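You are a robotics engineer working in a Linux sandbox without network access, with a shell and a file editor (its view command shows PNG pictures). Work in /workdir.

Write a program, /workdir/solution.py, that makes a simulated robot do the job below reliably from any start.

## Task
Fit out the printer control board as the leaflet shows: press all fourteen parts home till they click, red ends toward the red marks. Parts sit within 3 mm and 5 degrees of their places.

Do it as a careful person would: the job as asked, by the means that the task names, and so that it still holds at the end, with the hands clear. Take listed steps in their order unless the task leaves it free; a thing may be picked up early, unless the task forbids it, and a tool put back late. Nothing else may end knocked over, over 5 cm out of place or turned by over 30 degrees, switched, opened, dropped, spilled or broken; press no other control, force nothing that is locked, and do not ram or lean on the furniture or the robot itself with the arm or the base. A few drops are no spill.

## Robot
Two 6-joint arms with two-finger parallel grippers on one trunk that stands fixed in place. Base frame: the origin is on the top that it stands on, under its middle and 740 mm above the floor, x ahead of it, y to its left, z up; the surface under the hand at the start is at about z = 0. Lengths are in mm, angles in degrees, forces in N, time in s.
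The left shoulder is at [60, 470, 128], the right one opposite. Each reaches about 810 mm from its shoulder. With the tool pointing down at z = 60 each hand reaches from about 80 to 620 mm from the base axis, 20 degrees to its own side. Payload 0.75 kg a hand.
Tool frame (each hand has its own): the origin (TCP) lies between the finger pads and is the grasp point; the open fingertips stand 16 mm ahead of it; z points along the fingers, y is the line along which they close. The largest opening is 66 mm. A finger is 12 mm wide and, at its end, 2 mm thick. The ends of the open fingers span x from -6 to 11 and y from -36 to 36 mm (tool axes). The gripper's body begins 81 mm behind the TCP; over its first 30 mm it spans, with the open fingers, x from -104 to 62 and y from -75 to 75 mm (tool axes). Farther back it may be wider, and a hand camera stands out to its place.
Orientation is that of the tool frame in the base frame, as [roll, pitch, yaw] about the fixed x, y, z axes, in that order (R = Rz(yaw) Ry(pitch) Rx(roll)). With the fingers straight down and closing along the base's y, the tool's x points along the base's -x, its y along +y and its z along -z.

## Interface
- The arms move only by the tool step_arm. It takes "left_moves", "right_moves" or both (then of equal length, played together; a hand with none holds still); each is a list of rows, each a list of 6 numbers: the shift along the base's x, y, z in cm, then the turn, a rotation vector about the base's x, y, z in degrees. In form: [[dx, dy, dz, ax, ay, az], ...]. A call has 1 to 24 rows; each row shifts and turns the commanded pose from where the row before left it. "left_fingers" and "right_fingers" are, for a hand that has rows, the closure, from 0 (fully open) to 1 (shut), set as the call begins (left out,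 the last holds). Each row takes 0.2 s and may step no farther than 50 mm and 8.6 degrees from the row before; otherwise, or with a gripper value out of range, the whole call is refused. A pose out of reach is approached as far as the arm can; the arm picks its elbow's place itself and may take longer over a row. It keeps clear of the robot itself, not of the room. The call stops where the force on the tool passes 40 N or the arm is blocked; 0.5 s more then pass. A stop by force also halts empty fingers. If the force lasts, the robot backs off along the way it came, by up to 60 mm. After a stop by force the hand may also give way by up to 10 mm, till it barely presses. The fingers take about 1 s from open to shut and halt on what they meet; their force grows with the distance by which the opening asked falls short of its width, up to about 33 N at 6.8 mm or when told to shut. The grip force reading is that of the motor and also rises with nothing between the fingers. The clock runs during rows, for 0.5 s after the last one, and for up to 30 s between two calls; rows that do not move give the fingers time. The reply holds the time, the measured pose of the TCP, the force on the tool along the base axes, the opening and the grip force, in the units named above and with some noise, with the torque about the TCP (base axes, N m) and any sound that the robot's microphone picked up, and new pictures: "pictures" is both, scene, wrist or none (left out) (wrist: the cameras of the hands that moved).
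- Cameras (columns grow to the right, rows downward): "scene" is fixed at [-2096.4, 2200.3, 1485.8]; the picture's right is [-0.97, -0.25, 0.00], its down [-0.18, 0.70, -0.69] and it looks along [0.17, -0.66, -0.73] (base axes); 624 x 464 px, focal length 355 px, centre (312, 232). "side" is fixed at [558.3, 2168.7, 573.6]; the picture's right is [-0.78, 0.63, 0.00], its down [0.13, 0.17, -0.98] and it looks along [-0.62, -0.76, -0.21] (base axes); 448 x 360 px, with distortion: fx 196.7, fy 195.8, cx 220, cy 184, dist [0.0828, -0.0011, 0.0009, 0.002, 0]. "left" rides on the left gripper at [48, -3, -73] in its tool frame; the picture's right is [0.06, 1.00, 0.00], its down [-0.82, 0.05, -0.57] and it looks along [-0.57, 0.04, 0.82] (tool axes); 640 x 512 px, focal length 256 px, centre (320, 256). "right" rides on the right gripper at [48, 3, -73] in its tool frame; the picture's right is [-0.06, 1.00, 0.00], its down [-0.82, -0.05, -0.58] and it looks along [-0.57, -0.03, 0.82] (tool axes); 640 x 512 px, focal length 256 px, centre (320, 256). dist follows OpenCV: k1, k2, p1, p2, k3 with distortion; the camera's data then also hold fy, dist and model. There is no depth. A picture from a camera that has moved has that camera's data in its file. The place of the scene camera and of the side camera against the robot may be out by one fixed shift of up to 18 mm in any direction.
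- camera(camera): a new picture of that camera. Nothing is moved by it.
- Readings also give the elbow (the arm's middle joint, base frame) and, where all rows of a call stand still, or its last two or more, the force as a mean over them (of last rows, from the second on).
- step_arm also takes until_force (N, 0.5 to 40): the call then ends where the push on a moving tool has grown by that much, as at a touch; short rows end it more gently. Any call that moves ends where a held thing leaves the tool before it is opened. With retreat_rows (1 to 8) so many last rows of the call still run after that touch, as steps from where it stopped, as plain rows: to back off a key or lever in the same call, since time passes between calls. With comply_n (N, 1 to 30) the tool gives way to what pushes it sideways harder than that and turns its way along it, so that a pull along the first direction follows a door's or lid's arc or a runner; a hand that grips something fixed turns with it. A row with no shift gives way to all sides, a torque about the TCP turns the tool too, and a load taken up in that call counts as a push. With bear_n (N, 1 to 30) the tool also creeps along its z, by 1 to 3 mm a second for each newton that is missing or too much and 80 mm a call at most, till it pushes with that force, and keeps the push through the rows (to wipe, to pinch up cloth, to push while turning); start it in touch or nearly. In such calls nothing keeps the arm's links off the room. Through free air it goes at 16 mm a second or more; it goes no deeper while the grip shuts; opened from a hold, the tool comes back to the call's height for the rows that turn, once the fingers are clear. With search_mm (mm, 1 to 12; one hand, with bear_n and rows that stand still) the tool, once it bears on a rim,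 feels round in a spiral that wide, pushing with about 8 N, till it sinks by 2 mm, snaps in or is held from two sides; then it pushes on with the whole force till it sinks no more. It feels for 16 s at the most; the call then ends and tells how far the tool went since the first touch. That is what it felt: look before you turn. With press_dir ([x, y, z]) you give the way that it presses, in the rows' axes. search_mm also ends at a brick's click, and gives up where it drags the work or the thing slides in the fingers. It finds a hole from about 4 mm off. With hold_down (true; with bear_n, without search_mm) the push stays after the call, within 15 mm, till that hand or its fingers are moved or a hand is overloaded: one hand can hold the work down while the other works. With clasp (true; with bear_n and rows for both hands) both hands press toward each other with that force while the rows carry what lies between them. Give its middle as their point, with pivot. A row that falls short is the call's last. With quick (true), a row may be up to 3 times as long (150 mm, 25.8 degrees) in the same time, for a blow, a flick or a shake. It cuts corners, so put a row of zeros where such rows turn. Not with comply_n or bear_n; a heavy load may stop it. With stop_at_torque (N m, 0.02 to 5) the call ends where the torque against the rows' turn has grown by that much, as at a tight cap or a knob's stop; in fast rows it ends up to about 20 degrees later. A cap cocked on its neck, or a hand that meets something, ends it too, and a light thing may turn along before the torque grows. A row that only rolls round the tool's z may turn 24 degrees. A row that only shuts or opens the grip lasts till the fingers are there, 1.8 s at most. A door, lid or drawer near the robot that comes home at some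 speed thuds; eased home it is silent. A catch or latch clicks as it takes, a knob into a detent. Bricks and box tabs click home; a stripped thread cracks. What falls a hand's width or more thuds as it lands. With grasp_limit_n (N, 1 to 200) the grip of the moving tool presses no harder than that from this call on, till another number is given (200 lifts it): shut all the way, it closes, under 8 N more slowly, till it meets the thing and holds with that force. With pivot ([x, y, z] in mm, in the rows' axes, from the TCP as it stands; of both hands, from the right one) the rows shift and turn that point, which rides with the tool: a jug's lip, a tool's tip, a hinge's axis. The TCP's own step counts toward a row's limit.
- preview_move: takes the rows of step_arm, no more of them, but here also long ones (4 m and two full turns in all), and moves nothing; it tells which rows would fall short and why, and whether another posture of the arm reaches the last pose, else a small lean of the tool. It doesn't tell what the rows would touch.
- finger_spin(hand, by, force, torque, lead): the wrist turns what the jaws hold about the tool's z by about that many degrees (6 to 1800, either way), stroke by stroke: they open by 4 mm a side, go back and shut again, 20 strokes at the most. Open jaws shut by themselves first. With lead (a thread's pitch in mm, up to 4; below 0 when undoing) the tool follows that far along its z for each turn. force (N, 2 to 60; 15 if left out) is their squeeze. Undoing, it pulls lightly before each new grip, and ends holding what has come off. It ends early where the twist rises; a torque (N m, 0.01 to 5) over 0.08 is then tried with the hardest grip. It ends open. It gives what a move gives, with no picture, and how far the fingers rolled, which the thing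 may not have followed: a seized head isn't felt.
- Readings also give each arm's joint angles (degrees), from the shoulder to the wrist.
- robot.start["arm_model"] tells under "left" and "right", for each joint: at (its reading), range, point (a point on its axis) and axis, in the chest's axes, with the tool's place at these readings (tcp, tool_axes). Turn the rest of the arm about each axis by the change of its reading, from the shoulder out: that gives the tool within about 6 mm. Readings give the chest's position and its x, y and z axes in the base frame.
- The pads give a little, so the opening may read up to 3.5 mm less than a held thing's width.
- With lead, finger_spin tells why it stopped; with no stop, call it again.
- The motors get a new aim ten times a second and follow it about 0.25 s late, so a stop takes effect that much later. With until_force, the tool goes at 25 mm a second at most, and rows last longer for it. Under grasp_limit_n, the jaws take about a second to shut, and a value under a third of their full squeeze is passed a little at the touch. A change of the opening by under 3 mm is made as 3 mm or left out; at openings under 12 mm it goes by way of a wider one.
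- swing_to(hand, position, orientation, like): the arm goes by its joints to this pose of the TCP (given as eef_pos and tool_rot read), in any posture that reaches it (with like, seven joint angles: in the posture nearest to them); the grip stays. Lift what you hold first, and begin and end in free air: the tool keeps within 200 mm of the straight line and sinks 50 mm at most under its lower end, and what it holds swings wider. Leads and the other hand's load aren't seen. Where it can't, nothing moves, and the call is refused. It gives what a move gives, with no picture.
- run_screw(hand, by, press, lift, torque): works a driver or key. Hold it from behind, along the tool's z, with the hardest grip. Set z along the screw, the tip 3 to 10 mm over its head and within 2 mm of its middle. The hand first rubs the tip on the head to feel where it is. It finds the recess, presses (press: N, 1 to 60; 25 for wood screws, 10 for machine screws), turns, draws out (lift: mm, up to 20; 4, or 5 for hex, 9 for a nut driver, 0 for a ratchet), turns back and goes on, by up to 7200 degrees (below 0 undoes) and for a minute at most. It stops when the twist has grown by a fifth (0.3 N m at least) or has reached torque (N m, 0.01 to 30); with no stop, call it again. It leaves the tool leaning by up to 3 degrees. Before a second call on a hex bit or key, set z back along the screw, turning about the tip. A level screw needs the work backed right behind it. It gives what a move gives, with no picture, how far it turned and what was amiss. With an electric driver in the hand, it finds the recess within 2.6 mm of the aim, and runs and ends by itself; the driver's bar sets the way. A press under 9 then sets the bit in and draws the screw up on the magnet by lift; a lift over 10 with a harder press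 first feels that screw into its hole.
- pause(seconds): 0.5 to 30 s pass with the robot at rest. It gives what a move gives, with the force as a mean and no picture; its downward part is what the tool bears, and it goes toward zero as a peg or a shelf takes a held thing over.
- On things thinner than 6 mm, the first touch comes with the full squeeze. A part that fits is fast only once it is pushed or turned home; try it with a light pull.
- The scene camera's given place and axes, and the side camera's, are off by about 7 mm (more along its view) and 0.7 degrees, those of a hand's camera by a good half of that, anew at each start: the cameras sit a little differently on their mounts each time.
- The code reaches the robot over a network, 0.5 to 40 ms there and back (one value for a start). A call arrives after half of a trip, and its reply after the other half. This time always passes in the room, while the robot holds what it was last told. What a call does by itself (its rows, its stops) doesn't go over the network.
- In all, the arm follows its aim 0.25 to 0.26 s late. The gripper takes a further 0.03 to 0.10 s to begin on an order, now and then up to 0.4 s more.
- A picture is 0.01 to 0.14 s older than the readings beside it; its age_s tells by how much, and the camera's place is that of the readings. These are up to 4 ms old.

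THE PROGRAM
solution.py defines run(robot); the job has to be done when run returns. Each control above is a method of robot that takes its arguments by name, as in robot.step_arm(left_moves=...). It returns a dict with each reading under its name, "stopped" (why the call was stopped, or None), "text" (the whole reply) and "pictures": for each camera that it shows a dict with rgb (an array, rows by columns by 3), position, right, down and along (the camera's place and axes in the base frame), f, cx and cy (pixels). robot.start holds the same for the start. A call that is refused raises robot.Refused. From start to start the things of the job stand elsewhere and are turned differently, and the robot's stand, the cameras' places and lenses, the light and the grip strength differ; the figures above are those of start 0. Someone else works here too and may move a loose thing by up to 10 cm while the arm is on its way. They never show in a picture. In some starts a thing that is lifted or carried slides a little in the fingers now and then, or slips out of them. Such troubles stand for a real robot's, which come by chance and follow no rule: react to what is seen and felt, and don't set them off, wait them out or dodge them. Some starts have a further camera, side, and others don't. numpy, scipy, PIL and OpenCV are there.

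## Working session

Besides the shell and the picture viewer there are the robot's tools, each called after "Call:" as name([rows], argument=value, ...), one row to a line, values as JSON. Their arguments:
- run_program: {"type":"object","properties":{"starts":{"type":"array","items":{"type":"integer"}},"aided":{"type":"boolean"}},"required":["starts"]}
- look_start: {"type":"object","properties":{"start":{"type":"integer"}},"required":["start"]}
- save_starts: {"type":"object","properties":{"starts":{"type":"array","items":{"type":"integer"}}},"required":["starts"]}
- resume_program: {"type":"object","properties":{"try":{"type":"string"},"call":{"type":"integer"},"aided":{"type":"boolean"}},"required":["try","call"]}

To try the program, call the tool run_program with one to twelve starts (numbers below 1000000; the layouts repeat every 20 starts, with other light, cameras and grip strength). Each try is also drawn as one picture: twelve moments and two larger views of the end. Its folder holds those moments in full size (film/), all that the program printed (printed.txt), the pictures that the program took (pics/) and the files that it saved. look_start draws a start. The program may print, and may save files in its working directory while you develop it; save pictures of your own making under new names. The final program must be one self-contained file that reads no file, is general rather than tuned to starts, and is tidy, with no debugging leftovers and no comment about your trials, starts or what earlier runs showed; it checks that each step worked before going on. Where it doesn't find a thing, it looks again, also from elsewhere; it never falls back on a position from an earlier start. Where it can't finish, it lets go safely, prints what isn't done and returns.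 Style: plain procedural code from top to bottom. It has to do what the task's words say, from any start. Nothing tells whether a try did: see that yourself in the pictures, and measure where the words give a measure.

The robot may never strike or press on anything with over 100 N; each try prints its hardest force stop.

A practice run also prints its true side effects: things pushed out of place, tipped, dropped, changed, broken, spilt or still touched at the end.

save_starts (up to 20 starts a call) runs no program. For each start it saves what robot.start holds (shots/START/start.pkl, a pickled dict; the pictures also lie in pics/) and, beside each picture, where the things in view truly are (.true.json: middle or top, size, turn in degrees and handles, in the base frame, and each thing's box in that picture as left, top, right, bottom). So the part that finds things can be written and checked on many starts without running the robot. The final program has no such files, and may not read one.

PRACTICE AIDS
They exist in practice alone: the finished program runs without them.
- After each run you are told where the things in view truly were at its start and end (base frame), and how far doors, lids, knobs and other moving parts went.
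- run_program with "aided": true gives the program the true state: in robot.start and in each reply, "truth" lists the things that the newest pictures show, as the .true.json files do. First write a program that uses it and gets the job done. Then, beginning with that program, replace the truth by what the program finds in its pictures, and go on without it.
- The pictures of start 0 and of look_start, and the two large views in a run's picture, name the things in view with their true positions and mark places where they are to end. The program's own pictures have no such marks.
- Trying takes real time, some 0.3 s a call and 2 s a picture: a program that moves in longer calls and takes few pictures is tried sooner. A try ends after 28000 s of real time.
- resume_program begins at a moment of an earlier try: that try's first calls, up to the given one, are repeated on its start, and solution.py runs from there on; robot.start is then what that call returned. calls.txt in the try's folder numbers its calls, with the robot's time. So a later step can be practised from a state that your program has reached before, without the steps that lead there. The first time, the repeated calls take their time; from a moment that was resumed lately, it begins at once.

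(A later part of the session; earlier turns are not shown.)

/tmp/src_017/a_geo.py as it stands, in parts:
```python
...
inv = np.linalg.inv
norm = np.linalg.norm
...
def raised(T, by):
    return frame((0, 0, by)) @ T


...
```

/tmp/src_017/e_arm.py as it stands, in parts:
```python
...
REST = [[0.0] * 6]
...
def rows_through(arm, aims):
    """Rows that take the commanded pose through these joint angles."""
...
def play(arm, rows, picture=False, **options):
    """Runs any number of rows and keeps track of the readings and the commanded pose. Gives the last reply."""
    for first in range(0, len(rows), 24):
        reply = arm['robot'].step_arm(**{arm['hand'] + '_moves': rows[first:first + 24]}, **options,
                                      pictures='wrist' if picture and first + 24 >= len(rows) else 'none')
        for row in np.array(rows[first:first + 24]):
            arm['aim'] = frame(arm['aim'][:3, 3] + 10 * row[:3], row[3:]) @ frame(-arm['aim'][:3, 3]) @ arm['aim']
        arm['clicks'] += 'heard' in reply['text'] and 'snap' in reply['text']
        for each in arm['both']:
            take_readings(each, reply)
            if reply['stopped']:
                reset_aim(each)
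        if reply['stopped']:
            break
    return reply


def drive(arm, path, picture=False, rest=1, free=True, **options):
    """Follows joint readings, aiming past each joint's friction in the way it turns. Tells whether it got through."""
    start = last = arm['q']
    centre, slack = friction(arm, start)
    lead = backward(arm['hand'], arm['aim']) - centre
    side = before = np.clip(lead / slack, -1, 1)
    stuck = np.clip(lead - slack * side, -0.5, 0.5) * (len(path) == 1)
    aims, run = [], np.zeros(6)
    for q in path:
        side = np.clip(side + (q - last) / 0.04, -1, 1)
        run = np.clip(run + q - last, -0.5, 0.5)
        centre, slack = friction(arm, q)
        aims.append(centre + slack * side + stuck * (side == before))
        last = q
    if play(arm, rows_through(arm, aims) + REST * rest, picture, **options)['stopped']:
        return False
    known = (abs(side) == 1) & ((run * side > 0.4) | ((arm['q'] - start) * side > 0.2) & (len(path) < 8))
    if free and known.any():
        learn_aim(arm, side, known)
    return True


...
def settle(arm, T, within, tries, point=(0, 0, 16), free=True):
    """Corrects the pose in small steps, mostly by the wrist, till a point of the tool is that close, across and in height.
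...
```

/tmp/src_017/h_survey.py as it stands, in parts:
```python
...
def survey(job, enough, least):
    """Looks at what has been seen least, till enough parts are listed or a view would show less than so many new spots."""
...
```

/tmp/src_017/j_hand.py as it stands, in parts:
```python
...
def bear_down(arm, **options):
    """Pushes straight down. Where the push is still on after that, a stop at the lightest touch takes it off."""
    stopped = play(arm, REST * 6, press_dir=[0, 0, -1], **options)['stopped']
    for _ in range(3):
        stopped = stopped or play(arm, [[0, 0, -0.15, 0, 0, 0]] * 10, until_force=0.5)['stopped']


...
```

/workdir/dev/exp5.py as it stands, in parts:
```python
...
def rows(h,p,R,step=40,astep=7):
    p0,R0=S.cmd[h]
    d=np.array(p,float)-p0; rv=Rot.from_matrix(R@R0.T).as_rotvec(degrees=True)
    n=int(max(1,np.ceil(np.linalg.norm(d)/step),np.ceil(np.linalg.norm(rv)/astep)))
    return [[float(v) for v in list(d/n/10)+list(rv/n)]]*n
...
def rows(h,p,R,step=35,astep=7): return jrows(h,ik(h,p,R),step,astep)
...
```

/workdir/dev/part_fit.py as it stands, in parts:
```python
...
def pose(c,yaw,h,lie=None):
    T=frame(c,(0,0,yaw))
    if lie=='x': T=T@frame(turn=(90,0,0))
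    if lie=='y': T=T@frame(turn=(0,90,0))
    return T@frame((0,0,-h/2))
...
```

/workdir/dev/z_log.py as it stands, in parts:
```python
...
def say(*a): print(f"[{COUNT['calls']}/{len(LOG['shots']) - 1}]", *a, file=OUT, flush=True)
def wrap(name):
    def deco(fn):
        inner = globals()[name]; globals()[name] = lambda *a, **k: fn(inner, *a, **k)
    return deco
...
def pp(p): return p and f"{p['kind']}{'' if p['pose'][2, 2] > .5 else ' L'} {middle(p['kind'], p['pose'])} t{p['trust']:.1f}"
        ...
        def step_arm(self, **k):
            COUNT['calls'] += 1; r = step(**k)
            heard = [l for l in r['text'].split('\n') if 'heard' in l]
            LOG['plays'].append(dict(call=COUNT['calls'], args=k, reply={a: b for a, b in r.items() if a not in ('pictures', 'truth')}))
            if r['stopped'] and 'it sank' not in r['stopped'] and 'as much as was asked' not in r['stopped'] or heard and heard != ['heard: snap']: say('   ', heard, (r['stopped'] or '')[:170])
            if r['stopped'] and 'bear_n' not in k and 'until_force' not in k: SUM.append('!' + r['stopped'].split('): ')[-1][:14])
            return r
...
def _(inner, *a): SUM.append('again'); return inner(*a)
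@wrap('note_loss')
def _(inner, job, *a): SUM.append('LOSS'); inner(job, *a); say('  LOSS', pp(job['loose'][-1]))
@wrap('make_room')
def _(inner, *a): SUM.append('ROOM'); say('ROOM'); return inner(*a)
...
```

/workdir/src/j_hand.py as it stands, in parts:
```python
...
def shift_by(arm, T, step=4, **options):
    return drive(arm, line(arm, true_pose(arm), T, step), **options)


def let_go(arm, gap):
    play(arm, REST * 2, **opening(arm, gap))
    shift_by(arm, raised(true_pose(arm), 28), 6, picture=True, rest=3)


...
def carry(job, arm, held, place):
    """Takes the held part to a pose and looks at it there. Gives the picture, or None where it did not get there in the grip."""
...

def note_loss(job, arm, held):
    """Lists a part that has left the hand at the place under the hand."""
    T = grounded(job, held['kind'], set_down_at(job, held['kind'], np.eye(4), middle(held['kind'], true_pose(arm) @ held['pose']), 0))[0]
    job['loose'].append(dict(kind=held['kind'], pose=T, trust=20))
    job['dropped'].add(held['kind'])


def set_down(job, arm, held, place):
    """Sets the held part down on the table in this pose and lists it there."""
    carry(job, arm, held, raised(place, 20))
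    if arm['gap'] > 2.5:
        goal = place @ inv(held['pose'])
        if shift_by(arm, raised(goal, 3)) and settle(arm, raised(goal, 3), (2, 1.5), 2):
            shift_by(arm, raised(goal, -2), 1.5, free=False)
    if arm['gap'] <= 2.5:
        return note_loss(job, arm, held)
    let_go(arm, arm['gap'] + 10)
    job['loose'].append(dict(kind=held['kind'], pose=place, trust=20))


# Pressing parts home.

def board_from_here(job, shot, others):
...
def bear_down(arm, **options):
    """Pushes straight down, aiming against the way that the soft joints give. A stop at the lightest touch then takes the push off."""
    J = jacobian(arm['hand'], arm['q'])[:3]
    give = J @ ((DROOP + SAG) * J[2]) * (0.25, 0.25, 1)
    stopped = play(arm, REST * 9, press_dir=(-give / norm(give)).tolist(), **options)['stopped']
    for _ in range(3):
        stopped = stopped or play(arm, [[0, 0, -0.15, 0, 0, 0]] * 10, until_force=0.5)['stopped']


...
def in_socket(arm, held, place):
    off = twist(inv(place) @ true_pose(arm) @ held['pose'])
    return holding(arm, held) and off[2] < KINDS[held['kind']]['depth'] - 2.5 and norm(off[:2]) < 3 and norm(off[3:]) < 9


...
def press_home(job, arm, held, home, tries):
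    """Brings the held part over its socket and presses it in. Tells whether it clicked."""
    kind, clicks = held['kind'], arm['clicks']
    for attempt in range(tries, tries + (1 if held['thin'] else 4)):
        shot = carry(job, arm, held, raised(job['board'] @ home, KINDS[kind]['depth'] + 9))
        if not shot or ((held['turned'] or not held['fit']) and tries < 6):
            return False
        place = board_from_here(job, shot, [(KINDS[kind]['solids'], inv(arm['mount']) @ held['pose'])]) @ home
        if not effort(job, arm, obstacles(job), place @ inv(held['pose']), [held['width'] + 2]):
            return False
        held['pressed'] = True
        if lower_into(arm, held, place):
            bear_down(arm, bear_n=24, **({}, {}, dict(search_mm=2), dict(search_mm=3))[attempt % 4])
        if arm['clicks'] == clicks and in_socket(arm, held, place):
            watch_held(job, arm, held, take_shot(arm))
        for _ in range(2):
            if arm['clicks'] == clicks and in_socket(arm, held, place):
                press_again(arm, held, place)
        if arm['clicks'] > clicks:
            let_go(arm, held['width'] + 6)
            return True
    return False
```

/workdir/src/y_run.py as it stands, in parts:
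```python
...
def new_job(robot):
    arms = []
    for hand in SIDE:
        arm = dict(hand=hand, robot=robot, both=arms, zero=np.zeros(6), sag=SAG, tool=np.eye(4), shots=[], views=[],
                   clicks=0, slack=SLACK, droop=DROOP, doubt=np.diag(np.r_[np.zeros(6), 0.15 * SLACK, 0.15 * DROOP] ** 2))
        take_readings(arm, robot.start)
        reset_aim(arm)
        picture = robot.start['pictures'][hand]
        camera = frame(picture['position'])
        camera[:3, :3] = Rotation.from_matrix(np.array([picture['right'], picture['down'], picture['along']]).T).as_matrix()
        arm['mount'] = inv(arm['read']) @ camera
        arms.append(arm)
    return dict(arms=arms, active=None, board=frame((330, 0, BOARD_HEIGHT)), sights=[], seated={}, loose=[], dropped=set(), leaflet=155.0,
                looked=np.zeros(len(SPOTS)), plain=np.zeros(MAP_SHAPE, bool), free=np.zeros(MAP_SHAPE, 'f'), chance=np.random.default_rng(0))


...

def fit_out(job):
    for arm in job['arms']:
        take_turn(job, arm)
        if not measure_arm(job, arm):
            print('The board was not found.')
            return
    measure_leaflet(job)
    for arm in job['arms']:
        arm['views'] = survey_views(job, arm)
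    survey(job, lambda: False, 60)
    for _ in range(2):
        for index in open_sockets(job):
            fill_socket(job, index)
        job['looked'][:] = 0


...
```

```bash
cd /workdir; python3 - <<'E'
def sub(f,a,b):
    s=open(f).read(); assert s.count(a)==1,(f,a,s.count(a)); open(f,'w').write(s.replace(a,b))
sub('src/j_hand.py','''            bear_down(arm, bear_n=24, **({}, {}, dict(search_mm=2), dict(search_mm=3))[attempt % 4])
''','''            bear_down(arm, bear_n=24, search_mm=(2, 2, 3)[attempt % 3])
        if arm['clicks'] == clicks and in_socket(arm, held, place):
            bear_down(arm, bear_n=26)
''')
sub('src/j_hand.py',"REST * 9, press_dir","REST * 6, press_dir")
s=open('src/j_hand.py').read()
a,b=s.index("def note_loss"),s.index("# Pressing parts home")
s=s[:a]+'''def set_down(job, arm, held, place):
    """Sets the held part down on the table in this pose and lists it there. Where it has left the hand, the table is due for a new survey."""
    if arm['gap'] > 2.5:
        carry(job, arm, held, raised(place, 20))
    goal = place @ inv(held['pose'])
    if arm['gap'] > 2.5 and shift_by(arm, raised(goal, 3)) and settle(arm, raised(goal, 3), (2, 1.5), 2):
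        shift_by(arm, raised(goal, -2), 1.5, free=False)
    if arm['gap'] > 2.5:
        let_go(arm, arm['gap'] + 10)
        job['loose'].append(dict(kind=held['kind'], pose=place, trust=20))
    else:
        job['looked'][:] = 0


'''+s[b:]
open('src/j_hand.py','w').write(s)
sub('src/y_run.py'," dropped=set(),","")
sub('src/y_run.py','''    try:
        fit_out(job)
    except robot.Refused as refusal:
        print('A move was refused:', refusal)
''','''    fit_out(job)
''')
sub('src/e_arm.py','''    """Runs any number of rows and keeps track of the readings and the commanded pose. Gives the last reply."""
    for first in range(0, len(rows), 24):
        reply = arm['robot'].step_arm(**{arm['hand'] + '_moves': rows[first:first + 24]}, **options,
                                      pictures='wrist' if picture and first + 24 >= len(rows) else 'none')
''','''    """Runs any number of rows and keeps track of the readings and the commanded pose. Tells whether they all ran without a stop."""
    for first in range(0, len(rows), 24):
        try:
            reply = arm['robot'].step_arm(**{arm['hand'] + '_moves': rows[first:first + 24]}, **options,
                                          pictures='wrist' if picture and first + 24 >= len(rows) else 'none')
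        except arm['robot'].Refused as refusal:
            print('A move was refused:', refusal)
            return False
''')
sub('src/e_arm.py','''        if reply['stopped']:
            break
    return reply
''','''        if reply['stopped']:
            return False
    return True
''')
sub('src/e_arm.py',"    if play(arm, rows_through(arm, aims) + REST * rest, picture, **options)['stopped']:","    if not play(arm, rows_through(arm, aims) + REST * rest, picture, **options):")
sub('src/j_hand.py','''    stopped = play(arm, REST * 6, press_dir=(-give / norm(give)).tolist(), **options)['stopped']
    for _ in range(3):
        stopped = stopped or play(arm, [[0, 0, -0.15, 0, 0, 0]] * 10, until_force=0.5)['stopped']
''','''    pushing = play(arm, REST * 6, press_dir=(-give / norm(give)).tolist(), **options)
    for _ in range(3):
        pushing = pushing and play(arm, [[0, 0, -0.15, 0, 0, 0]] * 10, until_force=0.5)
''')
sub('dev/z_log.py','''@wrap('note_loss')
def _(inner, job, *a): SUM.append('LOSS'); inner(job, *a); say('  LOSS', pp(job['loose'][-1]))
''','''@wrap('set_down')
def _(inner, job, *a):
    n = len(job['loose']); inner(job, *a)
    if len(job['loose']) == n: SUM.append('LOSS'); say('  LOSS')
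''')
E
grep -n "play(" src/*.py | cut -c1-140; ./mk dev/z_log.py; cat src/a_geo.py; dev/inc 020_start61 12; dev/inc 020_start67 9; ./py dev/t_seated.py $(cd runs; ls -d 020_start*)
```

```text
src/e_arm.py:134:def play(arm, rows, picture=False, **options):
src/e_arm.py:169:    if not play(arm, rows_through(arm, aims) + REST * rest, picture, **options):
src/g_calib.py:8:        play(arm, REST * 2, picture=True)
src/j_hand.py:77:    play(arm, REST * 2, **opening(arm, gap))
src/j_hand.py:102:        play(arm, REST * 2, picture=True, **opening(arm, 0))
src/j_hand.py:155:    pushing = play(arm, REST * 6, press_dir=(-give / norm(give)).tolist(), **options)
src/j_hand.py:157:        pushing = pushing and play(arm, [[0, 0, -0.15, 0, 0, 0]] * 10, until_force=0.5)
src/j_hand.py:174:    play(arm, REST * 2, **opening(arm, held['width'] + 5))
src/j_hand.py:176:    play(arm, REST * 2, **opening(arm, 0))
1726 solution.py
import cv2
import numpy as np
from scipy.spatial import ConvexHull
from scipy.spatial.transform import Rotation

inv = np.linalg.inv
norm = np.linalg.norm


# Poses and solids. Lengths are in mm, angles in degrees; a pose is a 4 x 4 matrix.

def frame(p=(0, 0, 0), turn=(0, 0, 0)):
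    """Pose from a shift and a rotation vector."""
    T = np.eye(4)
    T[:3, :3] = cv2.Rodrigues(np.radians(np.array(turn, float)))[0]
    T[:3, 3] = p
    return T


def twist(T):
    """Shift and rotation vector of a pose, as six numbers."""
    return np.r_[T[:3, 3], Rotation.from_matrix(T[:3, :3]).as_rotvec(degrees=True)]


def apply(T, points):
    return np.asarray(points, float) @ T[:3, :3].T + T[:3, 3]


def raised(T, by):
    return frame((0, 0, by)) @ T


def hull(points, paint):
    """A convex solid: its corners, its face planes and its paint."""
    points = np.array(points, float)
    return points, np.unique(ConvexHull(points).equations.round(4) + 0.0, axis=0), paint


def box(x, y, sx, sy, z0, z1, paint, bevel=0.0):
    half = np.array([sx, sy, z1 - z0]) / 2
    corners = np.array([(a, b, c) for a in (-1, 1) for b in (-1, 1) for c in (-1, 1)])
    cuts = bevel * (1 - np.eye(3)) if bevel else np.zeros((1, 3))
    return hull(np.vstack([corners * (half - cut) for cut in cuts]) + (x, y, (z0 + z1) / 2), paint)


def drum(x, y, diameter, z0, z1, paint, sides=16):
    angles = np.arange(sides) * 2 * np.pi / sides
    return hull([(x + diameter / 2 * np.cos(a), y + diameter / 2 * np.sin(a), z) for a in angles for z in (z0, z1)], paint)


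def shell(x, y, sx, sy, wall, z0, z1, paint):
    return ([box(x + a * (sx - wall) / 2, y, wall, sy, z0, z1, paint) for a in (-1, 1)]
            + [box(x, y + a * (sy - wall) / 2, sx - 2 * wall, wall, z0, z1, paint) for a in (-1, 1)])


def corners_of(solids):
    return np.vstack([solid[0] for solid in solids])


def moved(solids, T):
    return [(apply(T, points), planes @ inv(T), paint) for points, planes, paint in solids]


def loosely(T, point, shift, turn):
    """Spread of a pose in its own frame, from spreads of a shift and of a turn about one of its points along the outer axes."""
    A = np.zeros((6, 6))
    A[:3, :3] = A[3:, 3:] = T[:3, :3].T
    A[:3, 3:] = np.radians(np.cross(np.array(point, float), T[:3, :3])).T
    return A @ np.diag(np.r_[shift, turn] ** 2.0) @ A.T
[330/106] ==== 12 terminal
[332/108] examine right terminal [475.9 -55.2 15.2] t10.5 -> terminal [475.7 -55.6 15.2] t10.9
[332/108] pick right w 14 gap 29 tilt 8 cost 0.6 home tip [-0. -0. 14.]
[336/110] held fit 0.00 [] [ 0. -0. 0.] tip [-0.3 -0. 13.5] gap 12.9
[337/111] held fit 0.00 match 0.68 [ 0. -0. 0.] tip [-0.3 -0. 13.5] gap 12.9
[337/111] BACK
[338/112] held fit 0.00 match 0.70 [ 0. -0. 0.] tip [-0.3 -0. 13.5] gap 12.9
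[344/114] examine right terminal [475.7 -55.6 15.2] t20.0 -> terminal [475.5 -55.3 14.9] t10.9
[344/114] pick right w 14 gap 29 tilt 8 cost 0.6 home tip [-0. 0. 14.]
[349/116] held fit 0.00 [] [0. 0. 0.] tip [-0.2 0. 13.1] gap 12.9
[350/117] held fit 0.45 match 0.66 [-0.1 -0.1 0. ] tip [-0.3 -0. 13. ] gap 12.9
[355/117] press True 0 [-0.1 -0.2 5.1 -0. 0. 0. ] [ 1.5 -0.1 -1.9 -0.6 -1.3 -0.3] 12.9 [-0.8 1.5 -0.9]
[356/105] ==== 9 red fuse
[361/107] examine right red fuse L [ 270.7 -151.9 3.6] t12.6 -> red fuse L [ 269.6 -150.1 4.8] t12.7
[361/107] pick left w 19 gap 34 tilt 50 cost 5.3 home tip [-0.1 1.2 13.5]
[364/108] NOPICK [24.8, 24.8, 34.0, 34.0]
[367/110] examine left red fuse L [ 269.6 -150.1 4.8] t12.7 -> red fuse L [ 269.5 -150.7 6.7] t13.3
[367/110] pick left w 19 gap 34 tilt 47 cost 6.9 home tip [-0.1 1. 13.5]
[374/112] held fit 0.66 [] [-0.3 -0.1 0. ] tip [-0.1 1.8 13. ] gap 17.8
[376/113] held fit 0.89 match 0.75 turn 2 0.77 [ 0.1 0.2 -0. ] tip [ 0. 2. 13.1] gap 17.8
[381/113] press True 0 [-0.4 -0. 6.2 0.1 -0.2 0. ] [ 0.7 1.6 -0.6 -0.1 -1.2 -0. ] 17.8 [ 2.9 -1.9 2.9]
020_start56  14  seen  13
020_start57  14  seen  13  7 relay [ 0. -1.  0.] yaw 0.0 tilt 3
020_start58  14  seen  13
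020_start59  14  seen  13  0 display [ 0.  1. -2.] yaw 0.0 tilt 0  1 processor [ 0.  1. -2.] yaw 0.0 tilt 1  8 yellow fuse [ 0.  0. -0.] yaw 0.0 tilt 3
020_start60  14  seen  13  0 display [ 0. -1. -2.] yaw 0.0 tilt 1
020_start61  14  seen  13
020_start62  14  seen  13  0 display [ 0.  1. -2.] yaw 0.0 tilt 1
020_start63  14  seen  13  0 display [ 0. -1. -2.] yaw 0.0 tilt 1  8 yellow fuse [ 0. -1. -0.] yaw 0.0 tilt 3
020_start64  14  seen  13  0 display [ 0. -1. -2.] yaw 0.0 tilt 1
020_start67  14  seen  13  0 display [ 0. -1. -2.] yaw 0.0 tilt 1  7 relay [-1.  0.  0.] yaw 0.0 tilt 4
```

Call:
run_program(starts=[65,66,68,69,70,71,72,73,74,75,76,77], aided=true)

```text
start 65: the program ran to its end; ended at 1184 s after 380 calls; force stops 0; side effects: none; picture: runs/021_start65/film.png
truly, at the start (base frame, mm): stepper driver middle [150.0, -144.0, 12.0], turned 80.0 degrees; stepper driver middle [244.0, -141.0, 14.0], turned -144.0 degrees; stepper driver middle [450.0, -28.0, 14.0], turned -115.0 degrees; stepper driver middle [414.0, 185.0, 14.0], turned -7.0 degrees; red fuse middle [411.0, -287.0, 5.0], turned 86.0 degrees; plug-in relay middle [432.0, 72.0, 17.0], turned -42.0 degrees; yellow fuse middle [209.0, -295.0, 4.0], turned -35.0 degrees; terminal block middle [342.0, -183.0, 14.0], turned 142.0 degrees; processor module middle [277.0, -322.0, 7.0], turned 48.0 degrees; display module middle [352.0, -308.0, 8.0], turned 86.0 degrees; menu knob middle [247.0, 68.0, 10.0], turned 62.0 degrees; scrap tray middle [350.0, 283.0, 13.0], turned -90.0 degrees; leaflet middle [619.0, -52.0, 133.0], turned -90.0 degrees
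truly, at the end (base frame, mm): stepper driver middle [379.0, -92.0, 34.0], turned -90.0 degrees; stepper driver middle [379.0, -16.0, 34.0], turned -90.0 degrees; stepper driver middle [379.0, -53.0, 34.0], turned -90.0 degrees; plug-in relay middle [303.0, -11.0, 37.0], turned -89.0 degrees; yellow fuse middle [307.0, 28.0, 31.0], turned 90.0 degrees; plug-in relay middle [335.0, -10.0, 37.0], turned 89.0 degrees; terminal block middle [385.0, -137.0, 33.0], turned 89.0 degrees; terminal block middle [309.0, -137.0, 33.0], turned 90.0 degrees; terminal block middle [347.0, -137.0, 33.0], turned -90.0 degrees; processor module middle [343.0, -78.0, 28.0], turned -90.0 degrees; display module middle [303.0, -61.0, 29.0], turned -90.0 degrees; menu knob middle [303.0, -105.0, 37.0], turned 62.0 degrees; scrap tray middle [350.0, 283.0, 13.0], turned -90.0 degrees; cooling fan middle [380.0, 588.0, 7.0], turned -90.0 degrees; leaflet middle [619.0, 468.0, 133.0], turned -90.0 degrees
All fourteen parts clicked home.
|3 nopick gone |5 noclick |8 stage stage |9 stage |11 stage
cpu 168 pics 123 seated 14

start 66: the program ran to its end; ended at 1387 s after 435 calls; force stops 0; side effects: none; picture: runs/021_start66/film.png
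truly, at the start (base frame, mm): stepper driver middle [225.0, 211.0, 14.0], turned -4.0 degrees; stepper driver middle [366.0, 128.0, 14.0], turned -137.0 degrees; stepper driver middle [212.0, 137.0, 14.0], turned -112.0 degrees; plug-in relay middle [322.0, 126.0, 17.0], turned -53.0 degrees; yellow fuse middle [337.0, 176.0, 5.0], turned 139.0 degrees; plug-in relay middle [482.0, 248.0, 15.0], turned -123.0 degrees; terminal block middle [212.0, -173.0, 17.0], turned -109.0 degrees; terminal block middle [380.0, -2.0, 14.0], turned -171.0 degrees; menu knob middle [418.0, -117.0, 10.0], turned 106.0 degrees; scrap tray middle [300.0, 333.0, 13.0], turned -90.0 degrees; worn gear middle [355.0, 488.0, 9.0], turned -90.0 degrees; leaflet middle [564.0, -40.0, 133.0], turned -90.0 degrees; leaflet middle [568.0, 518.0, 133.0], turned -90.0 degrees; cooling fan middle [330.0, 638.0, 7.0], turned -90.0 degrees
truly, at the end (base frame, mm): stepper driver middle [329.0, -41.0, 34.0], turned -90.0 degrees; stepper driver middle [329.0, 73.0, 34.0], turned -91.0 degrees; red fuse middle [291.0, 77.0, 31.0], turned -89.0 degrees; plug-in relay middle [253.0, 40.0, 37.0], turned 91.0 degrees; yellow fuse middle [257.0, 77.0, 31.0], turned 89.0 degrees; plug-in relay middle [285.0, 40.0, 37.0], turned -90.0 degrees; terminal block middle [259.0, -86.0, 33.0], turned -90.0 degrees; terminal block middle [335.0, -86.0, 33.0], turned 90.0 degrees; terminal block middle [297.0, -86.0, 33.0], turned 90.0 degrees; processor module middle [293.0, -28.0, 29.0], turned -89.0 degrees; display module middle [253.0, -11.0, 30.0], turned -90.0 degrees; scrap tray middle [300.0, 333.0, 13.0], turned -90.0 degrees; cooling fan middle [330.0, 638.0, 7.0], turned -90.0 degrees; leaflet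 middle [568.0, 518.0, 133.0], turned -90.0 degrees
All fourteen parts clicked home.
|2 noclick |3 noclick |6 unfit back unfit back unfit back unfit back unfit back unfit back unfit |8 stage |9 stage
cpu 195 pics 148 seated 14

start 68: the program ran to its end; ended at 1361 s after 422 calls; force stops 0; side effects: none; picture: runs/021_start68/film.png
truly, at the start (base frame, mm): stepper driver middle [516.0, 231.0, 12.0], turned 51.0 degrees; stepper driver middle [373.0, 190.0, 14.0], turned -156.0 degrees; stepper driver middle [248.0, 86.0, 14.0], turned -154.0 degrees; plug-in relay middle [339.0, 136.0, 10.0], turned -180.0 degrees; terminal block middle [311.0, -289.0, 12.0], turned 29.0 degrees; terminal block middle [463.0, -119.0, 14.0], turned 54.0 degrees; processor module middle [427.0, 233.0, 9.0], turned -106.0 degrees; display module middle [244.0, -62.0, 10.0], turned -20.0 degrees; scrap tray middle [350.0, 333.0, 13.0], turned -90.0 degrees; leaflet middle [623.0, -20.0, 133.0], turned -90.0 degrees; worn gear middle [405.0, 487.0, 9.0], turned -90.0 degrees
truly, at the end (base frame, mm): stepper driver middle [379.0, -42.0, 34.0], turned -90.0 degrees; stepper driver middle [379.0, 72.0, 34.0], turned -91.0 degrees; stepper driver middle [379.0, -4.0, 34.0], turned -90.0 degrees; red fuse middle [341.0, 77.0, 31.0], turned -92.0 degrees; plug-in relay middle [335.0, 40.0, 37.0], turned 90.0 degrees; yellow fuse middle [307.0, 78.0, 31.0], turned 89.0 degrees; plug-in relay middle [303.0, 40.0, 37.0], turned 89.0 degrees; terminal block middle [347.0, -86.0, 33.0], turned -90.0 degrees; terminal block middle [385.0, -87.0, 33.0], turned 90.0 degrees; terminal block middle [309.0, -87.0, 33.0], turned 90.0 degrees; processor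 module middle [343.0, -29.0, 29.0], turned -90.0 degrees; display module middle [303.0, -10.0, 29.0], turned -90.0 degrees; menu knob middle [303.0, -54.0, 37.0], turned 106.0 degrees; scrap tray middle [350.0, 333.0, 13.0], turned -90.0 degrees; cooling fan middle [380.0, 638.0, 7.0], turned -90.0 degrees; leaflet middle [619.0, 518.0, 133.0], turned -90.0 degrees
All fourteen parts clicked home.
|2 noclick |4 noclick |5 noclick |8 noclick back slid2 |9 nopick back back back noclick back slid3 turned stage
cpu 178 pics 135 seated 14

start 69: the program ran to its end; ended at 1263 s after 393 calls; force stops 0; side effects: none; picture: runs/021_start69/film.png
truly, at the start (base frame, mm): stepper driver middle [317.0, 234.0, 14.0], turned 94.0 degrees; stepper driver middle [449.0, -90.0, 14.0], turned 114.0 degrees; red fuse middle [212.0, -186.0, 5.0], turned -60.0 degrees; yellow fuse middle [382.0, 208.0, 5.0], turned 100.0 degrees; plug-in relay middle [259.0, 108.0, 17.0], turned 122.0 degrees; terminal block middle [477.0, 96.0, 14.0], turned 138.0 degrees; terminal block middle [350.0, -223.0, 7.0], turned 177.0 degrees; terminal block middle [382.0, -169.0, 9.0], turned -12.0 degrees; processor module middle [224.0, 227.0, 9.0], turned -68.0 degrees; display module middle [278.0, -253.0, 8.0], turned 99.0 degrees; menu knob middle [470.0, -9.0, 10.0], turned -61.0 degrees; leaflet middle [621.0, 56.0, 133.0], turned -90.0 degrees; scrap tray middle [350.0, 383.0, 13.0], turned -90.0 degrees
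truly, at the end (base frame, mm): stepper driver middle [379.0, 9.0, 34.0], turned -89.0 degrees; terminal block middle [309.0, -36.0, 33.0], turned 90.0 degrees; terminal block middle [385.0, -37.0, 33.0], turned -91.0 degrees; terminal block middle [347.0, -37.0, 33.0], turned 90.0 degrees; processor module middle [343.0, 22.0, 28.0], turned -90.0 degrees; display module middle [303.0, 40.0, 30.0], turned -90.0 degrees; menu knob middle [303.0, -4.0, 37.0], turned -61.0 degrees; scrap tray middle [350.0, 383.0, 13.0], turned -90.0 degrees; cooling fan middle [380.0, 688.0, 7.0], turned -90.0 degrees
All fourteen parts clicked home.
|2 noclick |3 noclick |4 noclick |5 noclick noclick again noclick again noclick |8 stage |9 stage unfit turned back turned |10 noclick
cpu 148 pics 115 seated 14

start 70: the program ran to its end; ended at 1355 s after 404 calls; force stops 0; side effects: none; picture: runs/021_start70/film.png
truly, at the start (base frame, mm): stepper driver middle [296.0, 223.0, 14.0], turned -79.0 degrees; stepper driver middle [462.0, 174.0, 14.0], turned -78.0 degrees; stepper driver middle [417.0, 293.0, 14.0], turned 90.0 degrees; stepper driver middle [435.0, 22.0, 14.0], turned 10.0 degrees; plug-in relay middle [259.0, 284.0, 17.0], turned 172.0 degrees; yellow fuse middle [248.0, -202.0, 4.0], turned -123.0 degrees; plug-in relay middle [432.0, -24.0, 17.0], turned -67.0 degrees; terminal block middle [216.0, 66.0, 14.0], turned -41.0 degrees; terminal block middle [235.0, 105.0, 14.0], turned 53.0 degrees; terminal block middle [397.0, -257.0, 12.0], turned -25.0 degrees; display module middle [378.0, 197.0, 10.0], turned -179.0 degrees; menu knob middle [219.0, -2.0, 10.0], turned 72.0 degrees; scrap tray middle [350.0, 383.0, 13.0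], turned -90.0 degrees; new gear middle [215.0, 452.0, 9.0], turned -90.0 degrees; leaflet middle [605.0, 51.0, 133.0], turned -89.0 degrees; worn gear middle [405.0, 538.0, 9.0], turned -90.0 degrees
truly, at the end (base frame, mm): stepper driver middle [379.0, 123.0, 34.0], turned -89.0 degrees; stepper driver middle [379.0, 84.0, 34.0], turned -90.0 degrees; stepper driver middle [450.0, 376.0, 9.0], turned -66.0 degrees; stepper driver middle [379.0, 46.0, 34.0], turned -91.0 degrees; red fuse middle [341.0, 127.0, 31.0], turned -91.0 degrees; plug-in relay middle [303.0, 90.0, 37.0], turned 90.0 degrees; yellow fuse middle [307.0, 127.0, 31.0], turned 90.0 degrees; plug-in relay middle [335.0, 90.0, 37.0], turned -89.0 degrees; terminal block middle [309.0, -37.0, 33.0], turned -90.0 degrees; terminal block middle [347.0, -36.0, 33.0], turned 90.0 degrees; terminal block middle [385.0, -36.0, 33.0], turned -90.0 degrees; processor module middle [343.0, 21.0, 29.0], turned -91.0 degrees; display module middle [303.0, 39.0, 30.0], turned -90.0 degrees; menu knob middle [303.0, -4.0, 37.0], turned 71.0 degrees; new gear middle [215.0, 452.0, 9.0], turned -90.0 degrees; scrap tray middle [350.0, 383.0, 13.0], turned -90.0 degrees
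Not fitted: driver
|0 noclick |2 gone |3 noclick |4 noclick |5 FAIL |8 unfit back |9 stage |5 FAIL
cpu 185 pics 139 seated 13

start 71: the program ran to its end; ended at 1082 s after 339 calls; force stops 0; side effects: none; picture: runs/021_start71/film.png
truly, at the start (base frame, mm): stepper driver middle [435.0, -64.0, 14.0], turned 142.0 degrees; stepper driver middle [481.0, 173.0, 14.0], turned -56.0 degrees; red fuse middle [482.0, 121.0, 5.0], turned -53.0 degrees; yellow fuse middle [215.0, 237.0, 5.0], turned -19.0 degrees; plug-in relay middle [244.0, -12.0, 17.0], turned -175.0 degrees; terminal block middle [438.0, -238.0, 12.0], turned -13.0 degrees; terminal block middle [328.0, -81.0, 14.0], turned 65.0 degrees; terminal block middle [404.0, 215.0, 14.0], turned 65.0 degrees; processor module middle [335.0, 224.0, 9.0], turned -16.0 degrees; leaflet middle [619.0, 48.0, 133.0], turned -90.0 degrees; scrap tray middle [350.0, 383.0, 13.0], turned -90.0 degrees; new gear middle [215.0, 452.0, 9.0], turned -90.0 degrees
truly, at the end (base frame, mm): stepper driver middle [379.0, 47.0, 34.0], turned -90.0 degrees; stepper driver middle [379.0, 85.0, 34.0], turned -89.0 degrees; stepper driver middle [379.0, 8.0, 34.0], turned -90.0 degrees; stepper driver middle [379.0, 123.0, 34.0], turned -89.0 degrees; plug-in relay middle [335.0, 90.0, 37.0], turned -90.0 degrees; terminal block middle [385.0, -37.0, 33.0], turned -90.0 degrees; terminal block middle [309.0, -37.0, 33.0], turned 90.0 degrees; terminal block middle [347.0, -36.0, 33.0], turned 90.0 degrees; processor module middle [343.0, 21.0, 28.0], turned -90.0 degrees; display module middle [303.0, 40.0, 30.0], turned -90.0 degrees; menu knob middle [303.0, -5.0, 37.0], turned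 -37.0 degrees; scrap tray middle [350.0, 383.0, 13.0], turned -90.0 degrees; cooling fan middle [380.0, 688.0, 7.0], turned -90.0 degrees; leaflet middle [619.0, 568.0, 133.0], turned -90.0 degrees
All fourteen parts clicked home.
|3 noclick |4 noclick |5 noclick |8 stage |9 stage unfit |10 noclick
cpu 133 pics 106 seated 14

start 72: the program ran to its end; ended at 1168 s after 342 calls; force stops 0; side effects: none; picture: runs/021_start72/film.png
truly, at the start (base frame, mm): stepper driver middle [354.0, -75.0, 14.0], turned 90.0 degrees; stepper driver middle [301.0, 192.0, 14.0], turned 7.0 degrees; stepper driver middle [259.0, 297.0, 14.0], turned 61.0 degrees; stepper driver middle [461.0, 179.0, 14.0], turned 117.0 degrees; red fuse middle [306.0, -237.0, 3.0], turned 96.0 degrees; plug-in relay middle [256.0, -68.0, 17.0], turned -156.0 degrees; plug-in relay middle [378.0, 185.0, 17.0], turned -96.0 degrees; terminal block middle [213.0, -215.0, 12.0], turned 14.0 degrees; terminal block middle [198.0, 122.0, 14.0], turned 71.0 degrees; processor module middle [191.0, 296.0, 9.0], turned 152.0 degrees; leaflet middle [605.0, 10.0, 133.0], turned -91.0 degrees; scrap tray middle [350.0, 383.0, 13.0], turned -90.0 degrees
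truly, at the end (base frame, mm): stepper driver middle [379.0, 9.0, 34.0], turned -89.0 degrees; red fuse middle [341.0, 128.0, 31.0], turned -90.0 degrees; plug-in relay middle [303.0, 90.0, 37.0], turned -90.0 degrees; plug-in relay middle [335.0, 90.0, 37.0], turned -90.0 degrees; terminal block middle [309.0, -36.0, 33.0], turned -90.0 degrees; terminal block middle [385.0, -36.0, 33.0], turned -90.0 degrees; terminal block middle [347.0, -36.0, 33.0], turned 90.0 degrees; processor module middle [343.0, 22.0, 29.0], turned -90.0 degrees; display module middle [303.0, 39.0, 29.0], turned -90.0 degrees; menu knob middle [303.0, -4.0, 37.0], turned -65.0 degrees; scrap tray middle [350.0, 383.0, 13.0], turned -90.0 degrees; cooling fan middle [380.0, 688.0, 7.0], turned -90.0 degrees; leaflet middle [618.0, 568.0, 133.0], turned -90.0 degrees
All fourteen parts clicked home.
|2 noclick |3 noclick |4 noclick |8 stage |9 stage nopick stage |12 slid3
cpu 153 pics 116 seated 14

start 73: the program ran to its end; ended at 1100 s after 350 calls; force stops 0; side effects: none; picture: runs/021_start73/film.png
truly, at the start (base frame, mm): stepper driver middle [433.0, -87.0, 14.0], turned -128.0 degrees; stepper driver middle [459.0, 169.0, 14.0], turned -19.0 degrees; red fuse middle [231.0, -251.0, 5.0], turned -35.0 degrees; plug-in relay middle [338.0, -286.0, 13.0], turned -146.0 degrees; plug-in relay middle [476.0, 80.0, 17.0], turned 92.0 degrees; terminal block middle [336.0, -419.0, 7.0], turned 155.0 degrees; processor module middle [449.0, -15.0, 9.0], turned 26.0 degrees; display module middle [374.0, -11.0, 10.0], turned 172.0 degrees; menu knob middle [250.0, 18.0, 10.0], turned 25.0 degrees; scrap tray middle [350.0, 183.0, 13.0], turned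 -90.0 degrees; leaflet middle [620.0, -155.0, 133.0], turned -91.0 degrees; worn gear middle [405.0, 338.0, 9.0], turned -90.0 degrees; leaflet middle [619.0, 368.0, 133.0], turned -90.0 degrees
truly, at the end (base frame, mm): stepper driver middle [379.0, -115.0, 34.0], turned -89.0 degrees; stepper driver middle [379.0, -77.0, 34.0], turned -90.0 degrees; stepper driver middle [379.0, -191.0, 34.0], turned -90.0 degrees; stepper driver middle [379.0, -153.0, 34.0], turned -90.0 degrees; red fuse middle [341.0, -72.0, 31.0], turned -89.0 degrees; plug-in relay middle [303.0, -111.0, 37.0], turned 91.0 degrees; yellow fuse middle [307.0, -73.0, 31.0], turned 91.0 degrees; plug-in relay middle [335.0, -110.0, 37.0], turned 91.0 degrees; terminal block middle [309.0, -236.0, 33.0], turned 90.0 degrees; terminal block middle [347.0, -236.0, 33.0], turned 90.0 degrees; processor module middle [343.0, -178.0, 28.0], turned -90.0 degrees; display module middle [303.0, -160.0, 29.0], turned -90.0 degrees; menu knob middle [303.0, -204.0, 37.0], turned 21.0 degrees; cooling fan middle [380.0, 488.0, 7.0], turned -90.0 degrees; scrap tray middle [350.0, 183.0, 13.0], turned -90.0 degrees; leaflet middle [619.0, 368.0, 133.0], turned -90.0 degrees
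All fourteen parts clicked home.
|3 noclick |4 stage noclick |5 noclick |9 gone stage
cpu 156 pics 110 seated 14

start 74: the program ran to its end; ended at 1200 s after 362 calls; force stops 0; side effects: none; picture: runs/021_start74/film.png
truly, at the start (base frame, mm): stepper driver middle [431.0, -134.0, 14.0], turned 9.0 degrees; stepper driver middle [330.0, 130.0, 14.0], turned -68.0 degrees; stepper driver middle [381.0, -177.0, 14.0], turned 80.0 degrees; yellow fuse middle [469.0, -15.0, 5.0], turned -132.0 degrees; plug-in relay middle [405.0, 93.0, 17.0], turned 142.0 degrees; terminal block middle [413.0, -285.0, 14.0], turned -38.0 degrees; terminal block middle [258.0, -219.0, 12.0], turned 86.0 degrees; display module middle [330.0, 80.0, 10.0], turned -8.0 degrees; menu knob middle [247.0, 87.0, 10.0], turned -149.0 degrees; scrap tray middle [350.0, 283.0, 13.0], turned -90.0 degrees; leaflet middle [622.0, 26.0, 133.0], turned -90.0 degrees; new gear middle [215.0, 352.0, 9.0], turned -90.0 degrees; worn gear middle [405.0, 438.0, 9.0], turned -90.0 degrees
truly, at the end (base frame, mm): stepper driver middle [379.0, -53.0, 34.0], turned -90.0 degrees; stepper driver middle [379.0, -15.0, 34.0], turned -90.0 degrees; stepper driver middle [379.0, 22.0, 34.0], turned -90.0 degrees; stepper driver middle [379.0, -92.0, 34.0], turned -90.0 degrees; red fuse middle [341.0, 27.0, 32.0], turned 91.0 degrees; plug-in relay middle [335.0, -11.0, 37.0], turned -91.0 degrees; yellow fuse middle [307.0, 27.0, 31.0], turned 90.0 degrees; terminal block middle [309.0, -136.0, 33.0], turned -90.0 degrees; terminal block middle [347.0, -137.0, 33.0], turned -90.0 degrees; terminal block middle [385.0, -137.0, 33.0], turned -90.0 degrees; processor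 module middle [343.0, -78.0, 29.0], turned -89.0 degrees; display module middle [303.0, -60.0, 29.0], turned -90.0 degrees; menu knob middle [303.0, -105.0, 37.0], turned -141.0 degrees; scrap tray middle [350.0, 283.0, 13.0], turned -90.0 degrees; cooling fan middle [380.0, 588.0, 7.0], turned -90.0 degrees; leaflet middle [619.0, 468.0, 133.0], turned -90.0 degrees
All fourteen parts clicked home.
|1 slid3 |2 noclick |3 slid2 |4 noclick |5 noclick |8 stage |9 stage noclick back turned
cpu 158 pics 113 seated 14

start 75: the program ran to its end; ended at 1343 s after 419 calls; force stops 0; side effects: none; picture: runs/021_start75/film.png
truly, at the start (base frame, mm): stepper driver middle [378.0, 158.0, 14.0], turned -79.0 degrees; stepper driver middle [218.0, 133.0, 14.0], turned 33.0 degrees; stepper driver middle [322.0, 165.0, 14.0], turned 67.0 degrees; stepper driver middle [257.0, 135.0, 14.0], turned -179.0 degrees; red fuse middle [210.0, -29.0, 5.0], turned -3.0 degrees; plug-in relay middle [442.0, 252.0, 17.0], turned -57.0 degrees; plug-in relay middle [248.0, -62.0, 17.0], turned -60.0 degrees; terminal block middle [231.0, 30.0, 14.0], turned 58.0 degrees; processor module middle [442.0, -60.0, 9.0], turned -173.0 degrees; scrap tray middle [350.0, 283.0, 13.0], turned -90.0 degrees; worn gear middle [405.0, 438.0, 9.0], turned -90.0 degrees; leaflet middle [619.0, 468.0, 133.0], turned -90.0 degrees; leaflet middle [619.0, -52.0, 133.0], turned -90.0 degrees; cooling fan middle [380.0, 588.0, 7.0], turned -90.0 degrees
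truly, at the end (base frame, mm): stepper driver middle [379.0, 23.0, 34.0], turned -90.0 degrees; stepper driver middle [379.0, -15.0, 34.0], turned -90.0 degrees; stepper driver middle [379.0, -53.0, 34.0], turned -90.0 degrees; stepper driver middle [379.0, -91.0, 34.0], turned -90.0 degrees; red fuse middle [341.0, 28.0, 31.0], turned 90.0 degrees; plug-in relay middle [335.0, -10.0, 37.0], turned -90.0 degrees; yellow fuse middle [307.0, 28.0, 31.0], turned 91.0 degrees; plug-in relay middle [303.0, -14.0, 40.0], turned -89.0 degrees; terminal block middle [385.0, -136.0, 33.0], turned -90.0 degrees; terminal block middle [309.0, -136.0, 33.0], turned -90.0 degrees; terminal block middle [347.0, -136.0, 33.0], turned -90.0 degrees; processor module middle [343.0, -78.0, 29.0], turned -90.0 degrees; display module middle [303.0, -61.0, 30.0], turned -90.0 degrees; menu knob middle [303.0, -104.0, 37.0], turned -93.0 degrees; scrap tray middle [350.0, 283.0, 13.0], turned -90.0 degrees; leaflet middle [619.0, 468.0, 133.0], turned -90.0 degrees
All fourteen parts clicked home.
|1 stage |2 noclick |3 noclick |4 noclick |5 unfit back unfit back |8 stage |9 stage noclick noclick again noclick again |11 noclick
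cpu 163 pics 125 seated 14

start 76: the program ran to its end; ended at 1153 s after 357 calls; force stops 0; side effects: none; picture: runs/021_start76/film.png
truly, at the start (base frame, mm): stepper driver middle [504.0, 180.0, 12.0], turned -40.0 degrees; stepper driver middle [319.0, 79.0, 14.0], turned -78.0 degrees; stepper driver middle [251.0, 25.0, 14.0], turned 96.0 degrees; plug-in relay middle [424.0, 182.0, 17.0], turned 159.0 degrees; yellow fuse middle [281.0, -180.0, 5.0], turned -5.0 degrees; plug-in relay middle [389.0, 94.0, 17.0], turned 156.0 degrees; terminal block middle [465.0, 45.0, 14.0], turned 169.0 degrees; display module middle [442.0, -161.0, 10.0], turned 18.0 degrees; menu knob middle [286.0, 136.0, 10.0], turned 127.0 degrees; scrap tray middle [350.0, 283.0, 13.0], turned -90.0 degrees; leaflet middle [611.0, -130.0, 133.0], turned -90.0 degrees; worn gear middle [405.0, 438.0, 9.0], turned -90.0 degrees
truly, at the end (base frame, mm): stepper driver middle [379.0, -91.0, 34.0], turned -90.0 degrees; stepper driver middle [379.0, -53.0, 34.0], turned -89.0 degrees; stepper driver middle [379.0, -15.0, 34.0], turned -90.0 degrees; plug-in relay middle [335.0, -10.0, 37.0], turned -91.0 degrees; terminal block middle [385.0, -136.0, 33.0], turned -90.0 degrees; terminal block middle [347.0, -136.0, 33.0], turned -90.0 degrees; terminal block middle [309.0, -136.0, 33.0], turned -90.0 degrees; processor module middle [343.0, -78.0, 28.0], turned -90.0 degrees; display module middle [303.0, -60.0, 29.0], turned -90.0 degrees; menu knob middle [303.0, -104.0, 37.0], turned 120.0 degrees; scrap tray middle [350.0, 283.0, 13.0], turned -90.0 degrees; leaflet middle [619.0, 468.0, 133.0], turned -90.0 degrees
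All fourteen parts clicked home.
|3 noclick noclick |4 noclick noclick |5 noclick |8 stage |9 stage
cpu 146 pics 109 seated 14

start 77: the program ran to its end; ended at 1182 s after 389 calls; force stops 0; side effects: none; picture: runs/021_start77/film.png
truly, at the start (base frame, mm): stepper driver middle [241.0, 70.0, 14.0], turned 120.0 degrees; stepper driver middle [312.0, 161.0, 14.0], turned -97.0 degrees; stepper driver middle [473.0, 72.0, 14.0], turned -113.0 degrees; stepper driver middle [453.0, -109.0, 14.0], turned -72.0 degrees; yellow fuse middle [449.0, -62.0, 5.0], turned -148.0 degrees; terminal block middle [389.0, -139.0, 9.0], turned 42.0 degrees; terminal block middle [230.0, -119.0, 14.0], turned -141.0 degrees; terminal block middle [322.0, -253.0, 12.0], turned -114.0 degrees; menu knob middle [248.0, 144.0, 10.0], turned -132.0 degrees; scrap tray middle [350.0, 333.0, 13.0], turned -90.0 degrees; leaflet middle [608.0, -3.0, 133.0], turned -91.0 degrees; new gear middle [215.0, 402.0, 9.0], turned -90.0 degrees; worn gear middle [405.0, 487.0, 9.0], turned -90.0 degrees
truly, at the end (base frame, mm): stepper driver middle [379.0, -41.0, 34.0], turned -90.0 degrees; stepper driver middle [379.0, 34.0, 34.0], turned -90.0 degrees; stepper driver middle [379.0, -4.0, 34.0], turned -90.0 degrees; plug-in relay middle [335.0, 40.0, 37.0], turned -90.0 degrees; terminal block middle [385.0, -87.0, 33.0], turned 90.0 degrees; terminal block middle [347.0, -87.0, 33.0], turned 90.0 degrees; terminal block middle [309.0, -87.0, 33.0], turned -90.0 degrees; processor module middle [343.0, -28.0, 28.0], turned -90.0 degrees; display module middle [303.0, -11.0, 29.0], turned -90.0 degrees; menu knob middle [303.0, -55.0, 37.0],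 turned -131.0 degrees; scrap tray middle [350.0, 333.0, 13.0], turned -90.0 degrees; cooling fan middle [380.0, 638.0, 7.0], turned -90.0 degrees; leaflet middle [619.0, 518.0, 133.0], turned -90.0 degrees
All fourteen parts clicked home.
|5 noclick |7 stage |8 stage |9 stage |10 noclick |11 stage
cpu 153 pics 116 seated 14
```

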